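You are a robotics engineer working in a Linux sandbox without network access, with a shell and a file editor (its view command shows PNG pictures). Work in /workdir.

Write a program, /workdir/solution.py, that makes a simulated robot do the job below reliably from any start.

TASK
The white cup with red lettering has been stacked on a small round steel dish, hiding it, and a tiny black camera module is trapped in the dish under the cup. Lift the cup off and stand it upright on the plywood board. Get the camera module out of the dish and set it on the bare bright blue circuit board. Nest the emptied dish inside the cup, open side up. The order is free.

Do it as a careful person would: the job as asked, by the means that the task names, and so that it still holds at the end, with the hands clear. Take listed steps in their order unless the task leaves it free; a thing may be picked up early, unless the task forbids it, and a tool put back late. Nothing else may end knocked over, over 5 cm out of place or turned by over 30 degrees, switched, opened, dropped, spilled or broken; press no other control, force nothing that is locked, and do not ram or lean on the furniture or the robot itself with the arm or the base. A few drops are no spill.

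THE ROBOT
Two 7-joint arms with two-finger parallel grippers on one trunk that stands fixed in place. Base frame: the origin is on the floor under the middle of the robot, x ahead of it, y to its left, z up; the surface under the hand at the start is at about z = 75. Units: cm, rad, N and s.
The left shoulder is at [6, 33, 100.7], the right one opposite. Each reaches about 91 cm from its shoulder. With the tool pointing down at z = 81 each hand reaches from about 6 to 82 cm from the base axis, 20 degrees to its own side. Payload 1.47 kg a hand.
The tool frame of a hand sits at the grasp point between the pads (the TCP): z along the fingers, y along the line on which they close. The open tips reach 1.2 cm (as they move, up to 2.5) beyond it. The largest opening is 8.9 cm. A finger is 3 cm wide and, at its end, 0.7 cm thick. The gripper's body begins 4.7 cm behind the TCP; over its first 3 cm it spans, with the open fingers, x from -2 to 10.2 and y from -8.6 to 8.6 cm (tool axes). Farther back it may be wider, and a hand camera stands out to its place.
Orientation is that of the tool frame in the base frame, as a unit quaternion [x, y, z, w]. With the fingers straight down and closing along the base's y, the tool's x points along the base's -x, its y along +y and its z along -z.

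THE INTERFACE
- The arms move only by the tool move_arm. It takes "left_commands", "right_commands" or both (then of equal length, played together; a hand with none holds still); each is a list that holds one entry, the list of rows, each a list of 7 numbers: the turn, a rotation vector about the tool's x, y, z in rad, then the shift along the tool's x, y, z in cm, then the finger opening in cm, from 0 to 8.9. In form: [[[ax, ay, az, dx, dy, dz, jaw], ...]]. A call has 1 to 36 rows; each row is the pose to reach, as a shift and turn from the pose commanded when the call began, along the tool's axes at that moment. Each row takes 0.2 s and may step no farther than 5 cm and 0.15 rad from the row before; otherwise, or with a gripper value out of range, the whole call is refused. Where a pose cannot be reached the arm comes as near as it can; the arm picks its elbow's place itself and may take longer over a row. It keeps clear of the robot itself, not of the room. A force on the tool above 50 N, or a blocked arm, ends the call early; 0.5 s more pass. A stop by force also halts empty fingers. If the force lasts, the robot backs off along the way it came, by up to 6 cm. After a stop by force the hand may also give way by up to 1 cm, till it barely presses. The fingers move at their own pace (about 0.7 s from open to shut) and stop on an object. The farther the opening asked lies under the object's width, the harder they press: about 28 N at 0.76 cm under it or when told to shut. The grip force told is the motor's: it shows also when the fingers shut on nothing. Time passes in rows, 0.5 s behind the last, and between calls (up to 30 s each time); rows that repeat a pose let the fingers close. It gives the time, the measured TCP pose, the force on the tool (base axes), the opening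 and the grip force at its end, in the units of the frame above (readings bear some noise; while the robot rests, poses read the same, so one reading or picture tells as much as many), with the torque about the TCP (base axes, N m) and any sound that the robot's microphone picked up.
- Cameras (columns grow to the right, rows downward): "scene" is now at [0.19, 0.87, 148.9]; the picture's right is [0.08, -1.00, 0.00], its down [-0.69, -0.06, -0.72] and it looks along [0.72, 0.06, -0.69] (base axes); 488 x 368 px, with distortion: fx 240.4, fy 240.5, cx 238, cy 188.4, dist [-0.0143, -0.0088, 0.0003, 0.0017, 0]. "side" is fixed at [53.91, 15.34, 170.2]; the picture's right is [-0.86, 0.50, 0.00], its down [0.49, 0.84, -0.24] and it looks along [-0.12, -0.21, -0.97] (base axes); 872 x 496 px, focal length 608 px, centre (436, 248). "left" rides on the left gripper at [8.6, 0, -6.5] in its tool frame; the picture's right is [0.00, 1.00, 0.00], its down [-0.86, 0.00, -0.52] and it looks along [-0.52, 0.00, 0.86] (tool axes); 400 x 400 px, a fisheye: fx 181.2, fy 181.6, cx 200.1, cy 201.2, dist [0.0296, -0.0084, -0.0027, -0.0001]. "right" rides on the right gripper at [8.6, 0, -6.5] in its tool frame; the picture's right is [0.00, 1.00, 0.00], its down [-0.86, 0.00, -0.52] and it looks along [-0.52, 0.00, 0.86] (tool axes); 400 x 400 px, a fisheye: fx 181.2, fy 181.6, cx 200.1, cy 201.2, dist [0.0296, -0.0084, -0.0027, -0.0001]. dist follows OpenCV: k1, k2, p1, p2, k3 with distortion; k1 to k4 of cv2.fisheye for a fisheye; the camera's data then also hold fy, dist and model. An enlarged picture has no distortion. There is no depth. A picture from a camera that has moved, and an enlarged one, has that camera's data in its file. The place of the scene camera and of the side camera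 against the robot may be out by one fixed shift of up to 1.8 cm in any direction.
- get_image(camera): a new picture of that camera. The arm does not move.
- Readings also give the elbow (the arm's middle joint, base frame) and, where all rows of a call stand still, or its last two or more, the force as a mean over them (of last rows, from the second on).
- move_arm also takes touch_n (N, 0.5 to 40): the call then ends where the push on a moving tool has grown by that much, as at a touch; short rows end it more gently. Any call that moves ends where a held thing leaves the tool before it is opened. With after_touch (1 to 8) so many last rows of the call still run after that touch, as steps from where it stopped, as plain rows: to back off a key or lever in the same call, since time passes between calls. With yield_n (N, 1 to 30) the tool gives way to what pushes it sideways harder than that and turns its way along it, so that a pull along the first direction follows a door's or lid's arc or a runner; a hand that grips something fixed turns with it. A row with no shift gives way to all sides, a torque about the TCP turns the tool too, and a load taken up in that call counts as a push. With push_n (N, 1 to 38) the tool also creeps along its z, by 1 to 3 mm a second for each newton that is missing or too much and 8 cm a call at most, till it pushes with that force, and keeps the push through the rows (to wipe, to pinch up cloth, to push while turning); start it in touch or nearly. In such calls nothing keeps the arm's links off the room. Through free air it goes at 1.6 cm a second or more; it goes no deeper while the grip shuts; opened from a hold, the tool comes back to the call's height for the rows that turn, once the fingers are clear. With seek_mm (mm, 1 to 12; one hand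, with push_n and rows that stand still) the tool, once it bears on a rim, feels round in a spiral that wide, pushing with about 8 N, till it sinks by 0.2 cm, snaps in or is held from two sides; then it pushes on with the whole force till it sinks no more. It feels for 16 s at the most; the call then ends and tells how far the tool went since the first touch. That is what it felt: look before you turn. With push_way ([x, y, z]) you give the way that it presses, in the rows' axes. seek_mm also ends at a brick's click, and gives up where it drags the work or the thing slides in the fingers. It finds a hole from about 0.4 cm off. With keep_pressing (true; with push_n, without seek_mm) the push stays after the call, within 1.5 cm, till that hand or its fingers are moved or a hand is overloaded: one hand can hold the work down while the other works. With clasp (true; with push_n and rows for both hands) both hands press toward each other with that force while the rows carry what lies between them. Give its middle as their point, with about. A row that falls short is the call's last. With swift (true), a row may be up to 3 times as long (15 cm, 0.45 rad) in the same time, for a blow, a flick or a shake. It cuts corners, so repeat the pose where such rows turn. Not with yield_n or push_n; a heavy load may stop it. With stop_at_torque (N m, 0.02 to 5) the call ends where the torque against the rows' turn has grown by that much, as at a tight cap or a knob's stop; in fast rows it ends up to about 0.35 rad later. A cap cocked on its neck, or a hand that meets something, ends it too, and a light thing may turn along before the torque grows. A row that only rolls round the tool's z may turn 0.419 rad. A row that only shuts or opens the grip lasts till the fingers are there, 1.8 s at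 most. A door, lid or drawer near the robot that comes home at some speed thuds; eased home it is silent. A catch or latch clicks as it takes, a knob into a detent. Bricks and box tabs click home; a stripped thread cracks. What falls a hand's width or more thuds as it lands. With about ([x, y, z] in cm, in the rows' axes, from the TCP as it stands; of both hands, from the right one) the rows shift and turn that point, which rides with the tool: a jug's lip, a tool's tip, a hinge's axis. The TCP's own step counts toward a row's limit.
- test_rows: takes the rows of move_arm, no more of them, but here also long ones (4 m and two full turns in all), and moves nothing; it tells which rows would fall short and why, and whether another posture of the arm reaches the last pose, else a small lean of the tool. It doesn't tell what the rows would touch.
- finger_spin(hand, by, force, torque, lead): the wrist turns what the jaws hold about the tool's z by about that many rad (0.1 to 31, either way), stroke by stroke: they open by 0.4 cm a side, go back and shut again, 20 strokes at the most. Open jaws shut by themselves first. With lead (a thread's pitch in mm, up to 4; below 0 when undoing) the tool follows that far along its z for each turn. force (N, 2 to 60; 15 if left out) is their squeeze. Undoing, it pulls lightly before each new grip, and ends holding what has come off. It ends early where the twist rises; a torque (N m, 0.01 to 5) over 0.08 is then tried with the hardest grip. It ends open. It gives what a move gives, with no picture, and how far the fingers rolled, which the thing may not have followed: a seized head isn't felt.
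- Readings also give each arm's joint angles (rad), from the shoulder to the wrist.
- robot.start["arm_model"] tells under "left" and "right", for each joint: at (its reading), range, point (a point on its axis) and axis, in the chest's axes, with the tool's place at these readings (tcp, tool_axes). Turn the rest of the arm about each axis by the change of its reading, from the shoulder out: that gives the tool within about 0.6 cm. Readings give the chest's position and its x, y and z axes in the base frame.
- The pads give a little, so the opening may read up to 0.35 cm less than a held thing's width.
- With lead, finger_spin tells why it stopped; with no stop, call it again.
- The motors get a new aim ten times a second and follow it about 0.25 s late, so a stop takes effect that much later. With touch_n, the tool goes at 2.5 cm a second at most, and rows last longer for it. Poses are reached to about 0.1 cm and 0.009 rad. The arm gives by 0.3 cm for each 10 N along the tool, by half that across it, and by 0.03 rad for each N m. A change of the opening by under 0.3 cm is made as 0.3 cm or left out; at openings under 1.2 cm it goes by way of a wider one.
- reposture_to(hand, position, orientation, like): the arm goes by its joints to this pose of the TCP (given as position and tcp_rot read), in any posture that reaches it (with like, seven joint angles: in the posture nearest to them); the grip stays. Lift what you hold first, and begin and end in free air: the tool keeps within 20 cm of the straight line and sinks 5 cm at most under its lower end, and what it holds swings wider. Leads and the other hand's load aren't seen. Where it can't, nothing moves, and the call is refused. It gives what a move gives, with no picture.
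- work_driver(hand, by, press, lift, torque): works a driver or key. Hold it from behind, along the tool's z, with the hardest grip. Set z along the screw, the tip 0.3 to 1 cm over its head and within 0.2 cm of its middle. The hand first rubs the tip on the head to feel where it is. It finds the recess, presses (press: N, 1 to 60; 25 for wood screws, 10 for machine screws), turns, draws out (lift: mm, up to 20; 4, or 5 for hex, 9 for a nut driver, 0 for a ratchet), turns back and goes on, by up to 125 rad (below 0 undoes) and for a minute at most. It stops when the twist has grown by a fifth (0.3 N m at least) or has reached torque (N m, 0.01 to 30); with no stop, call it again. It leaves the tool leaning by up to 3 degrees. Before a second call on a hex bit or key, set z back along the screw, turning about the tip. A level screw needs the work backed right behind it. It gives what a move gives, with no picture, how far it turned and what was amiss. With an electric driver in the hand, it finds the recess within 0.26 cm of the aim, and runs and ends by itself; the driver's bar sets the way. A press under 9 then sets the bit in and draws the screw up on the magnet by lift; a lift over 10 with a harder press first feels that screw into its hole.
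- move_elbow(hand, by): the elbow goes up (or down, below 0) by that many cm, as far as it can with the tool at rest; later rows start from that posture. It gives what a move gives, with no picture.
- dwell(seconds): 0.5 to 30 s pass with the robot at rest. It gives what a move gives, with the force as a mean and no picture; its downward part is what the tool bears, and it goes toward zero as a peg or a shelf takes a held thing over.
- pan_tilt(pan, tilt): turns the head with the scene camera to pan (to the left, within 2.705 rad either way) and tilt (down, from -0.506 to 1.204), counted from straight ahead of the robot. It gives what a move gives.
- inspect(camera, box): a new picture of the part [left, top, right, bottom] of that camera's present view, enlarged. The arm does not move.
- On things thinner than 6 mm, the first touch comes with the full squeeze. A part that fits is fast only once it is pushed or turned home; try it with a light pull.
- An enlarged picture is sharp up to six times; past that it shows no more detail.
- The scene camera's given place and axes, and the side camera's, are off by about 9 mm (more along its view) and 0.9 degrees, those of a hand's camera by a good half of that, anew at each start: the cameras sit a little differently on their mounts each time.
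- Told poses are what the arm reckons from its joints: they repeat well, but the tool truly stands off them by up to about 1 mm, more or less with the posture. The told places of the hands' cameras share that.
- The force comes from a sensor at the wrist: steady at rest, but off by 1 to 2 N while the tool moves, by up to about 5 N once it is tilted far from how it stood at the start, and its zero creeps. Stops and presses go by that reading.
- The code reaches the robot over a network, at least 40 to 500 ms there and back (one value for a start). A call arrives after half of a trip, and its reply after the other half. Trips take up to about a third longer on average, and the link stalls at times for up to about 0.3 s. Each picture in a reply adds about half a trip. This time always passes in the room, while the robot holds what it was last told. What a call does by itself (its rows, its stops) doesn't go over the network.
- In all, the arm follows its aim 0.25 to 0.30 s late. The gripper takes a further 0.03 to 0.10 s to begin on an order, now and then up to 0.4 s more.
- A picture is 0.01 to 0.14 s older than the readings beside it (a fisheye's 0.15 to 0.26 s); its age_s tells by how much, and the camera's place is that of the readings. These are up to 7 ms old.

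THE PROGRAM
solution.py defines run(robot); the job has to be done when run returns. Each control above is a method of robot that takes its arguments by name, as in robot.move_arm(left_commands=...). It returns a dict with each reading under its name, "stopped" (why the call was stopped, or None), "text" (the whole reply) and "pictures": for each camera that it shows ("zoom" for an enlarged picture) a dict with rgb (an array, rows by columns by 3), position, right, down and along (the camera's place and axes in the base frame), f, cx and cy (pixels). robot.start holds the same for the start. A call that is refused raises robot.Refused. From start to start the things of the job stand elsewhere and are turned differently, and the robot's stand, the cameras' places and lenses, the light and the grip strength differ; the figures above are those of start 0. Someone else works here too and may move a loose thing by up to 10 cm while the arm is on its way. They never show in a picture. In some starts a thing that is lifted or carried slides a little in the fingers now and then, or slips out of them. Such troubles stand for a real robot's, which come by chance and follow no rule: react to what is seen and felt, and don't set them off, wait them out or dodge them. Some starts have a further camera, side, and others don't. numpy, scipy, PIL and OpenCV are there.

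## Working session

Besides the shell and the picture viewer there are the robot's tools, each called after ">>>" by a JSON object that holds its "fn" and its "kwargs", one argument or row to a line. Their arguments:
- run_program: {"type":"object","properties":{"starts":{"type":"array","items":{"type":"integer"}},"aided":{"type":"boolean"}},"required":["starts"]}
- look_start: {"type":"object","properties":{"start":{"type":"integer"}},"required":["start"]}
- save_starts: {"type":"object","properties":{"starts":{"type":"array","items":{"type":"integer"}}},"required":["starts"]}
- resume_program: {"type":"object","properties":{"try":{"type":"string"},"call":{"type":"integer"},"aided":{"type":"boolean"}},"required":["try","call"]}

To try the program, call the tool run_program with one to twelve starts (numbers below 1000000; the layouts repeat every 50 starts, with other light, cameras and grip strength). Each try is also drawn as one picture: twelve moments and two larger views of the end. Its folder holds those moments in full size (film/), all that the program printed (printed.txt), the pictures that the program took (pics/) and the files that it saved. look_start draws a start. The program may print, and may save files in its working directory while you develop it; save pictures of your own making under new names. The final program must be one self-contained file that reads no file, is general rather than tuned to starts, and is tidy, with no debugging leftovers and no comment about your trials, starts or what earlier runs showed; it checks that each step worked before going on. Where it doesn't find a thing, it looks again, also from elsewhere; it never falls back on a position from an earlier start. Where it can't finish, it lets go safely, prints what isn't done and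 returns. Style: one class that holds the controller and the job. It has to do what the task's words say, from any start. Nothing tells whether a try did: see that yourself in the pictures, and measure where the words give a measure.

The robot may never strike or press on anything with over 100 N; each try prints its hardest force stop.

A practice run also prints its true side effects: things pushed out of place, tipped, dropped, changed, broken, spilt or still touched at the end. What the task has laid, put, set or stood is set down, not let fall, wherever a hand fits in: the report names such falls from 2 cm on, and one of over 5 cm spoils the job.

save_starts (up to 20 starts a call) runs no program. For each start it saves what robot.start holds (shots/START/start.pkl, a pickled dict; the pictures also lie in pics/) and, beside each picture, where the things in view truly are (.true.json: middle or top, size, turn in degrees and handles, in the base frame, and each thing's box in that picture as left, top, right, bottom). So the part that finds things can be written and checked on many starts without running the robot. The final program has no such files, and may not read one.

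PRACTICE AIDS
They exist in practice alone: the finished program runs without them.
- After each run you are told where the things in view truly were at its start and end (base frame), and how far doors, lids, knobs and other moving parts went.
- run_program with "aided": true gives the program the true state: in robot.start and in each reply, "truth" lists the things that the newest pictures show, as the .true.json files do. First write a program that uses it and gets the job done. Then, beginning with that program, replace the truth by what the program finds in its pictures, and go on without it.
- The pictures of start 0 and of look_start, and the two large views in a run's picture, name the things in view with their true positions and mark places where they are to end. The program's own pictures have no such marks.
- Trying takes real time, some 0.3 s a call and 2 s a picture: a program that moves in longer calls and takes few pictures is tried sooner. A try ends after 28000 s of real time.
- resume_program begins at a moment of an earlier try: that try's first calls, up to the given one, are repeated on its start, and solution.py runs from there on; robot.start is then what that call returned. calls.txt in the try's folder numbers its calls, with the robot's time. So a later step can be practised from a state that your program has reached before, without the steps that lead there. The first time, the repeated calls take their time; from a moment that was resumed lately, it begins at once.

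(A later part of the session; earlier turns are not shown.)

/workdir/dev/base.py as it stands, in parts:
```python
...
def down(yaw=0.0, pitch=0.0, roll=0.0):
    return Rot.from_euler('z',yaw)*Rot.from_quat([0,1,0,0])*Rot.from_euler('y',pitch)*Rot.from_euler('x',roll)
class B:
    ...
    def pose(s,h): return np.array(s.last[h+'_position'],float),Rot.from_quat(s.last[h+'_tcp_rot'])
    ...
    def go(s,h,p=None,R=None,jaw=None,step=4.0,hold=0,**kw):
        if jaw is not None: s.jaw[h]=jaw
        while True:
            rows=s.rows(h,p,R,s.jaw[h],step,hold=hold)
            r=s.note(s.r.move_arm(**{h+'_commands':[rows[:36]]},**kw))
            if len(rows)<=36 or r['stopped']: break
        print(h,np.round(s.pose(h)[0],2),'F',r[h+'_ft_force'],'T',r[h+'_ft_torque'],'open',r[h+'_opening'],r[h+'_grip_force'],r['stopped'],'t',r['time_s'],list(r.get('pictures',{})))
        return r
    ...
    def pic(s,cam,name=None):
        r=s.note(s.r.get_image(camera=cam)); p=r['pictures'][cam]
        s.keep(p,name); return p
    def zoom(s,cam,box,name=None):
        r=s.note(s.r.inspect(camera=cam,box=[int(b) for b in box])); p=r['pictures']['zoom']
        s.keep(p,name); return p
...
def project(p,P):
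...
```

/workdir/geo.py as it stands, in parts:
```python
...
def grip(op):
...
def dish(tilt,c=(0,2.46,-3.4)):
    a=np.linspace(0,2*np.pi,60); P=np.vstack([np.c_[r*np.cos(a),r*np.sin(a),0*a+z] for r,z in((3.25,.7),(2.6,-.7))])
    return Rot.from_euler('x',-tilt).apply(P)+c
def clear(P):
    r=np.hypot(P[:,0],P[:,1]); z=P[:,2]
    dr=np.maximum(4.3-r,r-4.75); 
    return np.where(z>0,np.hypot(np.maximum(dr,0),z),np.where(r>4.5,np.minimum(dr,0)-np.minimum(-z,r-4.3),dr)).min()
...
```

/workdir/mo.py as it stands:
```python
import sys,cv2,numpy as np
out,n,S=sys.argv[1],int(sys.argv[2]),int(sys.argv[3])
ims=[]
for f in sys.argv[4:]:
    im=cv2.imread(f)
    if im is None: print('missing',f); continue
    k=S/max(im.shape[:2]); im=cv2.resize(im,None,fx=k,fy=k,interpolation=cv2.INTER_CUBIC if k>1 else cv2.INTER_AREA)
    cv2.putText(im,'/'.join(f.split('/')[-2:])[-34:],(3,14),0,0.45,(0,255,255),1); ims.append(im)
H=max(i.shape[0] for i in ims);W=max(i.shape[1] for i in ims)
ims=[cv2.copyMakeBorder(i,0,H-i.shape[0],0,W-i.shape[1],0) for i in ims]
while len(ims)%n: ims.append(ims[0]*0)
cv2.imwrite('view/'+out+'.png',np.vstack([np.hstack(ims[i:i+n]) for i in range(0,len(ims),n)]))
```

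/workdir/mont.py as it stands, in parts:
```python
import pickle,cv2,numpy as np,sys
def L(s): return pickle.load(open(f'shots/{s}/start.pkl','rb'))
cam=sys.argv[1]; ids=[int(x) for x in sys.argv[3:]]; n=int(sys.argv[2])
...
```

View /workdir/view/a.png

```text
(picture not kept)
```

```bash
cd /workdir; cat > geo2.py <<'E'
exec(open('geo.py').read().split('for op in')[0])
def lowest(G,y,m=0.05):
    z=-1.5
    while z>-5 and clear(G+[0,y,z-0.04])>=m: z-=0.04
    return z
for phi in (0,4,8,12,15,18,21,24,28,32):
    R=Rot.from_euler('x',-np.radians(phi)); D=R.apply(dish(np.radians(23))); cz=R.apply([0,2.46,-3.4])[2]
    s=f'{phi:2d} '
    for op in (0.73,1.3):
        G=R.apply(grip(op))
        res=[(lowest(G,y),y) for y in np.arange(-3.2,0.3,0.1) if clear(D+[0,y,-3])>0.1]
        z,y=min(res)
        s+=f'| op {op}: z {z:.2f} y {y:.1f} centre fall {cz+z+9.1:.2f} edge gap {D[:,2].min()+z+9.8:.2f} '
    print(s)
    print('      ',' '.join(f'{y:.1f}:{cz+z+9.1:.1f}' for z,y in res[::2]))
E
python3 geo2.py
```

```text
 0 | op 0.73: z -2.42 y -1.6 centre fall 3.28 edge gap 2.32 | op 1.3: z -2.18 y -1.6 centre fall 3.52 edge gap 2.56 
       -3.2:4.2 -3.0:4.2 -2.8:4.2 -2.6:4.2 -2.4:4.2 -2.2:4.2 -2.0:4.2 -1.8:4.2 -1.6:3.5
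 4 | op 0.73: z -3.18 y -1.3 centre fall 2.36 edge gap 1.25 | op 1.3: z -2.82 y -1.3 centre fall 2.72 edge gap 1.61 
       -3.2:4.0 -3.0:4.0 -2.8:4.0 -2.6:4.0 -2.4:4.0 -2.2:4.0 -2.0:3.9 -1.8:3.2 -1.6:3.0 -1.4:2.8
 8 | op 0.73: z -3.06 y -1.8 centre fall 2.33 edge gap 1.09 | op 1.3: z -2.98 y -1.6 centre fall 2.41 edge gap 1.17 
       -3.2:3.9 -3.0:3.9 -2.8:3.9 -2.6:3.9 -2.4:3.9 -2.2:3.9 -2.0:3.5 -1.8:2.7 -1.6:2.4 -1.4:2.4 -1.2:2.5 -1.0:2.5
12 | op 0.73: z -2.94 y -2.2 centre fall 2.32 edge gap 0.96 | op 1.3: z -2.58 y -1.9 centre fall 2.68 edge gap 1.32 
       -3.2:3.8 -3.0:3.8 -2.8:3.8 -2.6:3.8 -2.4:3.8 -2.2:3.8 -2.0:3.8 -1.8:2.7 -1.6:2.7 -1.4:2.7 -1.2:2.7 -1.0:2.8 -0.8:2.8 -0.6:2.8
15 | op 0.73: z -2.34 y -2.1 centre fall 2.84 edge gap 1.39 | op 1.3: z -2.26 y -1.9 centre fall 2.92 edge gap 1.47 
       -3.2:3.7 -3.0:3.7 -2.8:3.7 -2.6:3.7 -2.4:3.7 -2.2:3.7 -2.0:3.7 -1.8:2.9 -1.6:3.0 -1.4:3.0 -1.2:3.0 -1.0:3.0 -0.8:3.0 -0.6:3.0 -0.4:3.0
18 | op 0.73: z -1.94 y -1.2 centre fall 3.17 edge gap 1.63 | op 1.3: z -1.94 y -1.8 centre fall 3.17 edge gap 1.63 
       -3.0:3.6 -2.8:3.6 -2.6:3.6 -2.4:3.6 -2.2:3.6 -2.0:3.6 -1.8:3.2 -1.6:3.2 -1.4:3.2 -1.2:3.2 -1.0:3.2 -0.8:3.2 -0.6:3.2 -0.4:3.2 -0.2:3.3
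21 | op 0.73: z -1.62 y -1.4 centre fall 3.42 edge gap 1.82 | op 1.3: z -1.62 y -1.6 centre fall 3.42 edge gap 1.82 
       -2.9:3.5 -2.7:3.5 -2.5:3.5 -2.3:3.5 -2.1:3.5 -1.9:3.5 -1.7:3.5 -1.5:3.4 -1.3:3.4 -1.1:3.4 -0.9:3.4 -0.7:3.4 -0.5:3.4 -0.3:3.5 -0.1:3.5 0.1:3.5
24 | op 0.73: z -1.50 y -2.7 centre fall 3.49 edge gap 1.82 | op 1.3: z -1.50 y -2.7 centre fall 3.49 edge gap 1.82 
       -2.7:3.5 -2.5:3.5 -2.3:3.5 -2.1:3.5 -1.9:3.5 -1.7:3.5 -1.5:3.5 -1.3:3.5 -1.1:3.5 -0.9:3.5 -0.7:3.5 -0.5:3.5 -0.3:3.5 -0.1:3.5 0.1:3.5
28 | op 0.73: z -1.50 y -2.5 centre fall 3.44 edge gap 1.68 | op 1.3: z -1.50 y -2.5 centre fall 3.44 edge gap 1.68 
       -2.5:3.4 -2.3:3.4 -2.1:3.4 -1.9:3.4 -1.7:3.4 -1.5:3.4 -1.3:3.4 -1.1:3.4 -0.9:3.4 -0.7:3.4 -0.5:3.4 -0.3:3.4 -0.1:3.4 0.1:3.4
32 | op 0.73: z -1.50 y -2.4 centre fall 3.41 edge gap 1.58 | op 1.3: z -1.50 y -2.4 centre fall 3.41 edge gap 1.58 
       -2.4:3.4 -2.2:3.4 -2.0:3.4 -1.8:3.4 -1.6:3.4 -1.4:3.4 -1.2:3.4 -1.0:3.4 -0.8:3.4 -0.6:3.4 -0.4:3.4 -0.2:3.4 0.0:3.4 0.2:3.4
```

```bash
cd /workdir; cat > dev/e4.py <<'E'
def T(s,*names):
    s.pic('right')
    for n in names: print('   ',s.truth.get(n))
def run(robot):
    s=B(robot); s.jaw['right']=0
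    s.go('right',[51.8,-14.5,94],down(),step=2)
    for phi,y in ((0,-1.3),(4,-1.3),(7,-1.2),(10,-1.5),(7,-1.5)):
        R=Rot.from_euler('x',-np.radians(phi))*down()
        T(s)
        c=np.array(s.truth['white tool cup']['centre'])
        print('==',phi,y,c)
        s.go('right',[c[0],c[1]+y,94 if phi==0 else 86],R,step=2,hold=2)
        s.go('right',[c[0],c[1]+y,84.6],R,step=1,hold=2)
        s.go('right',[c[0],c[1]+y,82],R,step=0.08,touch_n=1.2)
        T(s,'steel parts dish','white tool cup')
        p,_=s.pose('right')
        if (phi,y)!=(7,-1.5): s.go('right',p+[0,0,2],R,step=1)
    s.pic('right','b')
    s.go('right',p+[0,0.1,0.1],R)
    s.grip('right',1.4)
    T(s,'steel parts dish','white tool cup')
    s.go('right',p+[0,0.3,2],R,step=0.5)
    T(s,'steel parts dish','white tool cup')
    s.go('right',p+[0,0.3,9],R,step=2)
    s.go('right',[52+8,14.7,94],down(),step=2)
    s.zoom('right',[140,40,260,160],'e')
    T(s,'steel parts dish','white tool cup')
E
cat dev/base.py dev/e4.py > solution.py
```

```text
(no output)
```

>>> {"fn": "resume_program", "kwargs": {
  "try": "007_start0",
  "call": 44,
  "aided": true
}}

```text
start 0: the program ran to its end; ended at 109 s after 40 calls; force stops 0; side effects: none; picture: runs/009_start0/film.png
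truly, at the start (base frame, cm): white tool cup middle [51.8, -12.0, 81.7], turned 90.0 degrees; plywood work board middle [52.0, 15.0, 75.4], turned 90.0 degrees; blue main board middle [49.3, -4.0, 75.1], turned -101.0 degrees; steel tweezers middle [39.7, -39.0, 75.4], turned 90.0 degrees; tweezers leg middle [40.3, -40.0, 75.4], turned to -0.0 degrees (shut 0.0, open 5.0)
truly, at the end (base frame, cm): white tool cup middle [51.8, 15.4, 81.2], turned 90.0 degrees; plywood work board middle [52.0, 15.0, 75.4], turned 90.0 degrees; camera module middle [49.4, -4.0, 75.6], turned 90.0 degrees; blue main board middle [49.3, -4.0, 75.1], turned -101.0 degrees; steel parts dish middle [51.9, 14.7, 77.0], turned 90.0 degrees; black board brush middle [60.5, 11.5, 75.8], turned 87.0 degrees; solder reel middle [69.0, 7.5, 76.3], turned 90.0 degrees; red screwdriver middle [62.5, 27.5, 75.6], turned 160.0 degrees; dark phone mid-frame middle [74.0, 24.5, 75.3], turned 82.0 degrees; phone battery middle [82.6, 10.6, 75.4], turned 88.0 degrees; opened white phone middle [82.8, 13.4, 75.3], turned 86.0 degrees; flux tin middle [85.1, 30.2, 76.7], turned 90.0 degrees; red glue box middle [72.5, 46.0, 81.0], turned 95.0 degrees; iron stand middle [83.3, -10.3, 79.2], turned 90.0 degrees; red tool kit box middle [74.0, 45.2, 77.1], turned 84.0 degrees; black antenna board middle [90.9, -1.9, 75.1], turned 93.0 degrees
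truly, parts that move: tweezers leg turns from 0 (shut) to 5 (open) degrees: -0 at the start, -0 to -0 on the way, -0 at the end
ose now lies on the row's line, as far along as the tool got t 91.5 []
    {'name': 'steel parts dish', 'centre': [51.9, 15.5, 79.6], 'size': [6.6, 6.4, 1.4], 'yaw': 91.0, 'tilt': 33, 'foot_top_z': [77.2, 82.1]}
    {'name': 'white tool cup', 'centre': [51.9, 15.3, 81.2], 'size': [9.6, 9.4, 10.5], 'yaw': 91.0, 'tilt': 0, 'foot_top_z': [75.9, 86.4]}
right [51.88 13.7  85.65] F [0.0, -0.2, -0.2] T [0.03, 0.0, -0.01] open 0.73 27.9 None t 92.8 []
== 7 -1.5 [51.9 15.3 81.2]
right [51.88 13.82 85.96] F [0.2, -0.3, 0.1] T [0.04, 0.02, -0.01] open 0.73 28.0 None t 94.2 []
right [51.93 13.82 84.67] F [0.0, -0.2, 0.2] T [0.04, 0.01, 0.0] open 0.73 27.6 None t 95.7 []
right [51.96 13.75 83.13] F [0.0, -0.5, 0.9] T [0.07, 0.01, 0.0] open 0.73 27.8 stopped in row 22 (right hand): the force on the tool changed by as much as was asked; the commanded pose now lies on the row's line, as far along as the tool got t 100.8 []
    {'name': 'steel parts dish', 'centre': [51.9, 15.8, 79.2], 'size': [6.6, 6.4, 1.4], 'yaw': 91.0, 'tilt': 30, 'foot_top_z': [76.9, 81.5]}
    {'name': 'white tool cup', 'centre': [51.9, 15.4, 81.2], 'size': [9.6, 9.4, 10.5], 'yaw': 91.0, 'tilt': 0, 'foot_top_z': [75.9, 86.4]}
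right [51.96 13.85 83.24] F [0.3, -0.1, 0.1] T [0.01, 0.04, -0.01] open 0.73 28.2 None t 102.1 []
grip right [51.95 13.93 83.38] F [0.5, 0.6, 2.9] open 1.4 0.1 None t 103.4
    {'name': 'steel parts dish', 'centre': [51.9, 14.7, 77.0], 'size': [6.6, 6.4, 1.4], 'yaw': 90.0, 'tilt': 0, 'foot_top_z': [76.3, 77.7]}
    {'name': 'white tool cup', 'centre': [51.9, 15.4, 81.2], 'size': [9.6, 9.4, 10.5], 'yaw': 90.0, 'tilt': 0, 'foot_top_z': [75.9, 86.4]}
right [51.95 13.96 84.97] F [0.3, -0.1, 0.4] T [0.03, 0.03, -0.01] open 1.4 0.0 None t 105.0 []
    {'name': 'steel parts dish', 'centre': [51.9, 14.7, 77.0], 'size': [6.6, 6.4, 1.4], 'yaw': 90.0, 'tilt': 0, 'foot_top_z': [76.3, 77.7]}
    {'name': 'white tool cup', 'centre': [51.8, 15.4, 81.2], 'size': [9.6, 9.4, 10.5], 'yaw': 90.0, 'tilt': 0, 'foot_top_z': [75.9, 86.4]}
right [51.92 14.11 92.19] F [-0.1, 0.3, 0.3] T [-0.04, -0.01, -0.01] open 1.4 0.1 None t 106.7 []
right [56.62 14.25 93.21] F [0.0, -0.1, 0.2] T [0.02, 0.0, -0.01] open 1.4 0.0 None t 108.6 []
    {'name': 'steel parts dish', 'centre': [51.9, 14.7, 77.0], 'size': [6.6, 6.4, 1.4], 'yaw': 90.0, 'tilt': 0, 'foot_top_z': [76.3, 77.7]}
    {'name': 'white tool cup', 'centre': [51.8, 15.4, 81.2], 'size': [9.6, 9.4, 10.5], 'yaw': 90.0, 'tilt': 0, 'foot_top_z': [75.9, 86.4]}
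```

```bash
cd /workdir; d=$(ls -d runs/* | tail -1); cut -c1-150 $d/printed.txt;  python3 mo.py a 2 480 $d/x_*.png
```

```text
right [ 51.83 -14.49  94.08] F [-0.1, -0.3, -0.1] T [0.04, -0.02, 0.0] open 0.73 28.5 None t 54.5 []
== 0 -1.3 [52.  14.7 81.2]
right [52.03 13.37 94.03] F [-0.3, -0.2, -0.1] T [0.02, -0.05, 0.0] open 0.73 27.9 None t 58.6 []
right [52.   13.39 84.66] F [0.1, -0.2, -0.1] T [0.01, 0.01, 0.0] open 0.73 27.7 None t 61.7 []
right [52.01 13.41 83.83] F [0.2, -0.2, 0.4] T [0.0, 0.02, 0.0] open 0.73 27.5 stopped in row 13 (right hand): the force on the tool changed by as muc
    {'name': 'steel parts dish', 'centre': [52.0, 15.9, 80.2], 'size': [6.6, 6.4, 1.4], 'yaw': 90.0, 'tilt': 23, 'foot_top_z': [78.2, 82.1]}
    {'name': 'white tool cup', 'centre': [52.0, 15.0, 81.2], 'size': [9.6, 9.4, 10.5], 'yaw': 91.0, 'tilt': 0, 'foot_top_z': [75.9, 86.4]}
right [51.96 13.35 85.83] F [0.4, 0.0, -0.4] T [0.03, 0.03, 0.0] open 0.73 27.9 None t 66.7 []
== 4 -1.3 [52.  15.  81.2]
right [51.99 13.74 85.97] F [0.2, -0.5, -0.1] T [0.07, 0.03, 0.0] open 0.73 27.9 None t 68.1 []
right [52.06 13.75 84.61] F [0.3, -0.3, -0.2] T [0.03, 0.04, 0.0] open 0.73 27.9 None t 69.6 []
right [52.02 13.71 83.06] F [0.0, 0.0, 0.8] T [0.0, -0.01, 0.0] open 0.73 28.2 stopped in row 23 (right hand): the force on the tool changed by as muc
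    {'name': 'steel parts dish', 'centre': [52.0, 15.9, 79.3], 'size': [6.6, 6.4, 1.4], 'yaw': 90.0, 'tilt': 27, 'foot_top_z': [77.1, 81.4]}
    {'name': 'white tool cup', 'centre': [51.9, 15.1, 81.2], 'size': [9.6, 9.4, 10.5], 'yaw': 91.0, 'tilt': 0, 'foot_top_z': [75.9, 86.4]}
right [52.01 13.65 85.  ] F [0.2, -0.3, -0.1] T [0.04, 0.04, 0.0] open 0.73 28.2 None t 76.1 []
== 7 -1.2 [51.9 15.1 81.2]
right [51.91 13.92 86.05] F [0.0, 0.1, 0.3] T [0.0, -0.01, 0.0] open 0.73 28.1 None t 77.6 []
right [51.92 13.93 84.58] F [-0.1, -0.3, 0.0] T [0.05, -0.01, 0.0] open 0.73 27.5 None t 79.1 []
right [51.86 13.85 83.37] F [0.1, -0.2, 0.0] T [0.02, 0.02, 0.0] open 0.73 27.7 stopped in row 19 (right hand): the force on the tool changed by as mu
    {'name': 'steel parts dish', 'centre': [51.8, 15.9, 79.5], 'size': [6.6, 6.4, 1.4], 'yaw': 90.0, 'tilt': 30, 'foot_top_z': [77.2, 81.7]}
    {'name': 'white tool cup', 'centre': [51.9, 15.2, 81.2], 'size': [9.6, 9.4, 10.5], 'yaw': 91.0, 'tilt': 0, 'foot_top_z': [75.9, 86.4]}
right [51.9  13.9  85.44] F [0.2, 0.0, -0.2] T [-0.01, 0.02, 0.0] open 0.73 27.8 None t 84.9 []
== 10 -1.5 [51.9 15.2 81.2]
right [51.91 13.69 85.9 ] F [0.0, -0.4, 0.0] T [0.07, -0.01, 0.0] open 0.73 28.4 None t 86.4 []
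right [51.88 13.74 84.66] F [0.2, -0.1, -0.2] T [0.01, 0.03, 0.0] open 0.73 27.3 None t 87.8 []
right [51.9  13.7  83.66] F [0.0, -0.6, 0.4] T [0.08, 0.02, 0.0] open 0.73 27.9 stopped in row 15 (right hand): the force on the tool changed by as mu
    {'name': 'steel parts dish', 'centre': [51.9, 15.5, 79.6], 'size': [6.6, 6.4, 1.4], 'yaw': 91.0, 'tilt': 33, 'foot_top_z': [77.2, 82.1]}
    {'name': 'white tool cup', 'centre': [51.9, 15.3, 81.2], 'size': [9.6, 9.4, 10.5], 'yaw': 91.0, 'tilt': 0, 'foot_top_z': [75.9, 86.4]}
right [51.88 13.7  85.65] F [0.0, -0.2, -0.2] T [0.03, 0.0, -0.01] open 0.73 27.9 None t 92.8 []
== 7 -1.5 [51.9 15.3 81.2]
right [51.88 13.82 85.96] F [0.2, -0.3, 0.1] T [0.04, 0.02, -0.01] open 0.73 28.0 None t 94.2 []
right [51.93 13.82 84.67] F [0.0, -0.2, 0.2] T [0.04, 0.01, 0.0] open 0.73 27.6 None t 95.7 []
right [51.96 13.75 83.13] F [0.0, -0.5, 0.9] T [0.07, 0.01, 0.0] open 0.73 27.8 stopped in row 22 (right hand): the force on the tool changed by as mu
    {'name': 'steel parts dish', 'centre': [51.9, 15.8, 79.2], 'size': [6.6, 6.4, 1.4], 'yaw': 91.0, 'tilt': 30, 'foot_top_z': [76.9, 81.5]}
    {'name': 'white tool cup', 'centre': [51.9, 15.4, 81.2], 'size': [9.6, 9.4, 10.5], 'yaw': 91.0, 'tilt': 0, 'foot_top_z': [75.9, 86.4]}
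right [51.96 13.85 83.24] F [0.3, -0.1, 0.1] T [0.01, 0.04, -0.01] open 0.73 28.2 None t 102.1 []
grip right [51.95 13.93 83.38] F [0.5, 0.6, 2.9] open 1.4 0.1 None t 103.4
    {'name': 'steel parts dish', 'centre': [51.9, 14.7, 77.0], 'size': [6.6, 6.4, 1.4], 'yaw': 90.0, 'tilt': 0, 'foot_top_z': [76.3, 77.7]}
    {'name': 'white tool cup', 'centre': [51.9, 15.4, 81.2], 'size': [9.6, 9.4, 10.5], 'yaw': 90.0, 'tilt': 0, 'foot_top_z': [75.9, 86.4]}
right [51.95 13.96 84.97] F [0.3, -0.1, 0.4] T [0.03, 0.03, -0.01] open 1.4 0.0 None t 105.0 []
    {'name': 'steel parts dish', 'centre': [51.9, 14.7, 77.0], 'size': [6.6, 6.4, 1.4], 'yaw': 90.0, 'tilt': 0, 'foot_top_z': [76.3, 77.7]}
    {'name': 'white tool cup', 'centre': [51.8, 15.4, 81.2], 'size': [9.6, 9.4, 10.5], 'yaw': 90.0, 'tilt': 0, 'foot_top_z': [75.9, 86.4]}
right [51.92 14.11 92.19] F [-0.1, 0.3, 0.3] T [-0.04, -0.01, -0.01] open 1.4 0.1 None t 106.7 []
right [56.62 14.25 93.21] F [0.0, -0.1, 0.2] T [0.02, 0.0, -0.01] open 1.4 0.0 None t 108.6 []
    {'name': 'steel parts dish', 'centre': [51.9, 14.7, 77.0], 'size': [6.6, 6.4, 1.4], 'yaw': 90.0, 'tilt': 0, 'foot_top_z': [76.3, 77.7]}
    {'name': 'white tool cup', 'centre': [51.8, 15.4, 81.2], 'size': [9.6, 9.4, 10.5], 'yaw': 90.0, 'tilt': 0, 'foot_top_z': [75.9, 86.4]}
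```

View /workdir/view/a.png

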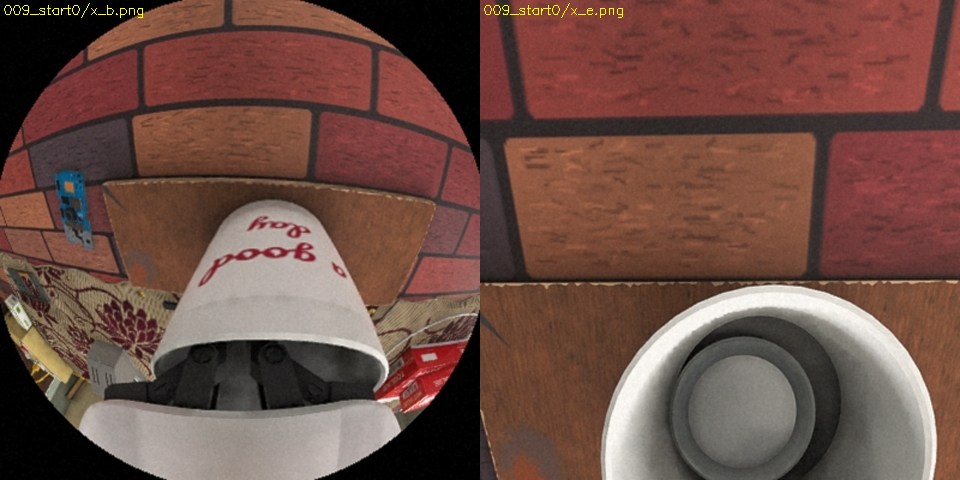

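```bash
cd /workdir; cat > orth.py <<'E'
import sys; sys.path.insert(0,'dev')
from base import *
def ortho(p,x0,x1,y0,y1,z,res):
    xs=np.arange(x1,x0,-res); ys=np.arange(y1,y0,-res)
    X,Y=np.meshgrid(xs,ys,indexing='ij'); uv=project(p,np.stack([X,Y,X*0+z],-1)).astype(np.float32)
    return cv2.remap(p['rgb'],uv[...,0],uv[...,1],cv2.INTER_LINEAR)
if __name__=='__main__':
    ims=[]
    for s in range(0,60,3):
        d=pickle.load(open(f'shots/{s}/start.pkl','rb'))
        im=ortho(d['pictures']['left'],15,90,-35,55,75.5,0.24)[:,:,::-1].copy(); cv2.putText(im,str(s),(5,20),0,0.7,(0,255,255),2); ims.append(im)
    cv2.imwrite('view/a.png',np.vstack([np.hstack(ims[i:i+5]) for i in range(0,20,5)]))
E
python3 orth.py; python3 - <<'E'
import pickle,numpy as np
for s in range(0,60,4):
    d=pickle.load(open(f'/workdir/shots/{s}/start.pkl','rb'))
    print(s,[(c,d['pictures'][c]['rgb'].shape[:2],d['pictures'][c]['f'],d['pictures'][c].get('model'),np.median(d['pictures'][c]['rgb'][360:385,150:250].reshape(-1,3),0)) for c in('left','right')],d['pictures']['scene']['rgb'].shape,d['pictures']['scene']['f'])
E
```

```text
0 [('left', (400, 400), 181.2, 'fisheye', array([207., 205., 203.])), ('right', (400, 400), 181.2, 'fisheye', array([201., 196., 191.]))] (368, 488, 3) 240.4
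4 [('left', (400, 400), 181.2, 'fisheye', array([217., 214., 211.])), ('right', (400, 400), 181.2, 'fisheye', array([212., 211., 206.]))] (368, 488, 3) 244.9
8 [('left', (400, 400), 181.2, 'fisheye', array([163., 160., 159.])), ('right', (400, 400), 181.2, 'fisheye', array([188., 192., 197.]))] (368, 488, 3) 250.3
12 [('left', (400, 400), 181.2, 'fisheye', array([215., 210., 207.])), ('right', (400, 400), 181.2, 'fisheye', array([214., 223., 232.]))] (368, 488, 3) 258.7
16 [('left', (400, 400), 181.2, 'fisheye', array([201., 199., 199.])), ('right', (400, 400), 181.2, 'fisheye', array([223., 219., 219.]))] (368, 488, 3) 212.9
20 [('left', (400, 400), 181.2, 'fisheye', array([167., 181., 191.])), ('right', (400, 400), 181.2, 'fisheye', array([169., 165., 162.]))] (368, 488, 3) 267.9
24 [('left', (400, 400), 181.2, 'fisheye', array([193., 187., 185.])), ('right', (400, 400), 181.2, 'fisheye', array([221., 221., 219.]))] (368, 488, 3) 243.5
28 [('left', (400, 400), 181.2, 'fisheye', array([191., 185., 178.])), ('right', (400, 400), 181.2, 'fisheye', array([197., 195., 189.]))] (368, 488, 3) 244.8
32 [('left', (400, 400), 181.2, 'fisheye', array([200., 186., 176.])), ('right', (400, 400), 181.2, 'fisheye', array([193., 184., 176.]))] (368, 488, 3) 267.2
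36 [('left', (400, 400), 181.2, 'fisheye', array([179., 169., 161.])), ('right', (400, 400), 181.2, 'fisheye', array([220., 218., 216.]))] (368, 488, 3) 217.6
40 [('left', (400, 400), 181.2, 'fisheye', array([228., 225., 226.])), ('right', (400, 400), 181.2, 'fisheye', array([201., 200., 200.]))] (368, 488, 3) 269.1
44 [('left', (400, 400), 181.2, 'fisheye', array([202., 195., 194.])), ('right', (400, 400), 181.2, 'fisheye', array([195., 198., 206.]))] (368, 488, 3) 253.8
48 [('left', (400, 400), 181.2, 'fisheye', array([173., 169., 165.])), ('right', (400, 400), 181.2, 'fisheye', array([209., 207., 207.]))] (368, 488, 3) 222.4
52 [('left', (400, 400), 181.2, 'fisheye', array([176., 173., 168.])), ('right', (400, 400), 181.2, 'fisheye', array([208., 203., 196.]))] (368, 488, 3) 240.4
56 [('left', (400, 400), 181.2, 'fisheye', array([195., 188., 176.])), ('right', (400, 400), 181.2, 'fisheye', array([229., 212., 205.]))] (368, 488, 3) 264.1
```

View /workdir/view/a.png

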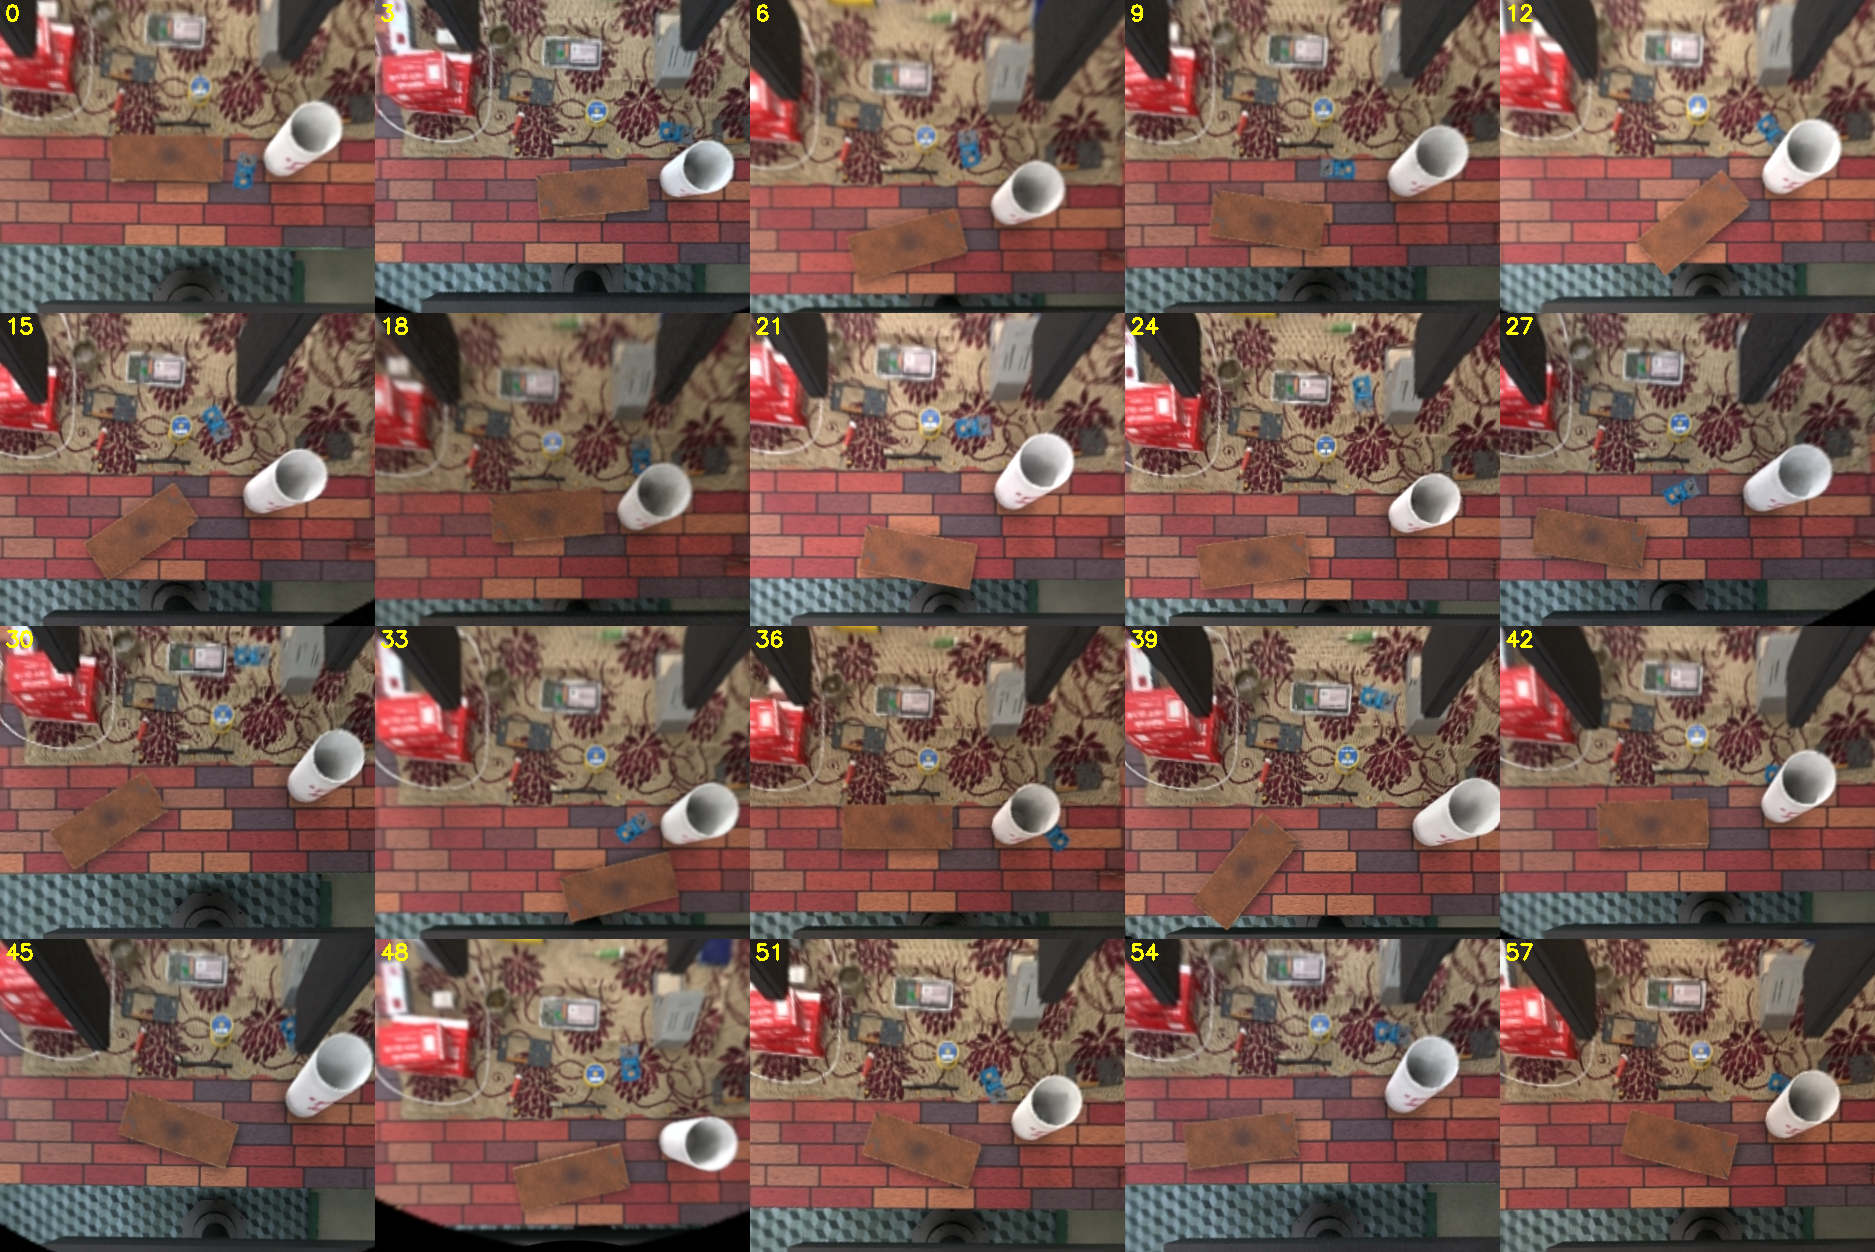

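```bash
cd /workdir; python3 - <<'E'
import pickle,numpy as np,json
J={h:[] for h in('left','right')}
for s in range(60):
    d=pickle.load(open(f'shots/{s}/start.pkl','rb'))
    for h,sg in(('left',1),('right',-1)):
        p=d[h+'_position']; az=np.arctan2(p[1]-33*sg,p[0]-6); j=d[h+'_joint angles']
        J[h].append(j+[az,az+sg*(np.pi+j[6])]+d[h+'_elbow']+d[h+'_tcp_rot'])
np.set_printoptions(precision=2,suppress=True,linewidth=200)
for h in J: a=np.array(J[h]); print(h); print(a.min(0)); print(a.max(0))
for f in ('027_zoom','005_zoom'): print(open(f'runs/004_start0/pics/{f}.json').read())
d=pickle.load(open('runs/009_start0/x_e.pkl','rb')); print({k:v for k,v in d['pic'].items() if k!='rgb'})
d=pickle.load(open('runs/008_start0/x_a.pkl','rb')); print({k:v for k,v in d['pic'].items() if k!='rgb'})
E
```

```text
left
[  0.17  -0.65  -0.81   1.29  -0.46   1.35  -2.69  -0.84  -0.04   1.42  28.3  126.22  -0.     1.    -0.    -0.  ]
[  1.5    0.25   0.41   2.11   0.04   1.75  -2.34  -0.31   0.46  17.41  48.2  130.51   0.     1.     0.     0.  ]
right
[ -0.96  -0.92  -0.9    1.73  -0.58   1.47  -2.56  -0.05  -5.84  -1.51 -54.21 121.59  -0.     1.    -0.    -0.  ]
[  1.56  -0.29   0.59   2.2    0.39   1.92   2.65   0.62  -0.05  10.   -17.31 130.19   0.     1.     0.     0.  ]
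{"position": [43.18, -11.85, 88.56], "right": [0.005, 1.0, 0.0033], "down": [0.8569, -0.006, 0.5155], "along": [0.5155, 0.0003, -0.8569], "f": 469.2, "cx": 200.1, "cy": 203.6, "age_s": 0.251}
{"position": [41.26, -12.1, 104.45], "right": [-0.0013, 1.0, 0.0001], "down": [0.8562, 0.0011, 0.5167], "along": [0.5167, 0.0007, -0.8562], "f": 291.2, "cx": 200.0, "cy": 202.8, "age_s": 0.243}
{'position': array([48.12, 14.52, 99.66]), 'right': array([ 0.  ,  1.  , -0.05]), 'down': array([0.86, 0.02, 0.51]), 'along': array([ 0.52, -0.04, -0.86]), 'f': 388.8, 'cx': 200.1, 'cy': 489.4, 'age_s': 0.255}
{'position': array([ 43.4 ,  14.14, 100.25]), 'right': array([-0.  ,  0.97, -0.25]), 'down': array([0.85, 0.13, 0.5 ]), 'along': array([ 0.52, -0.22, -0.83]), 'f': 322.3, 'cx': 170.3, 'cy': 21.4, 'age_s': 0.243}
```

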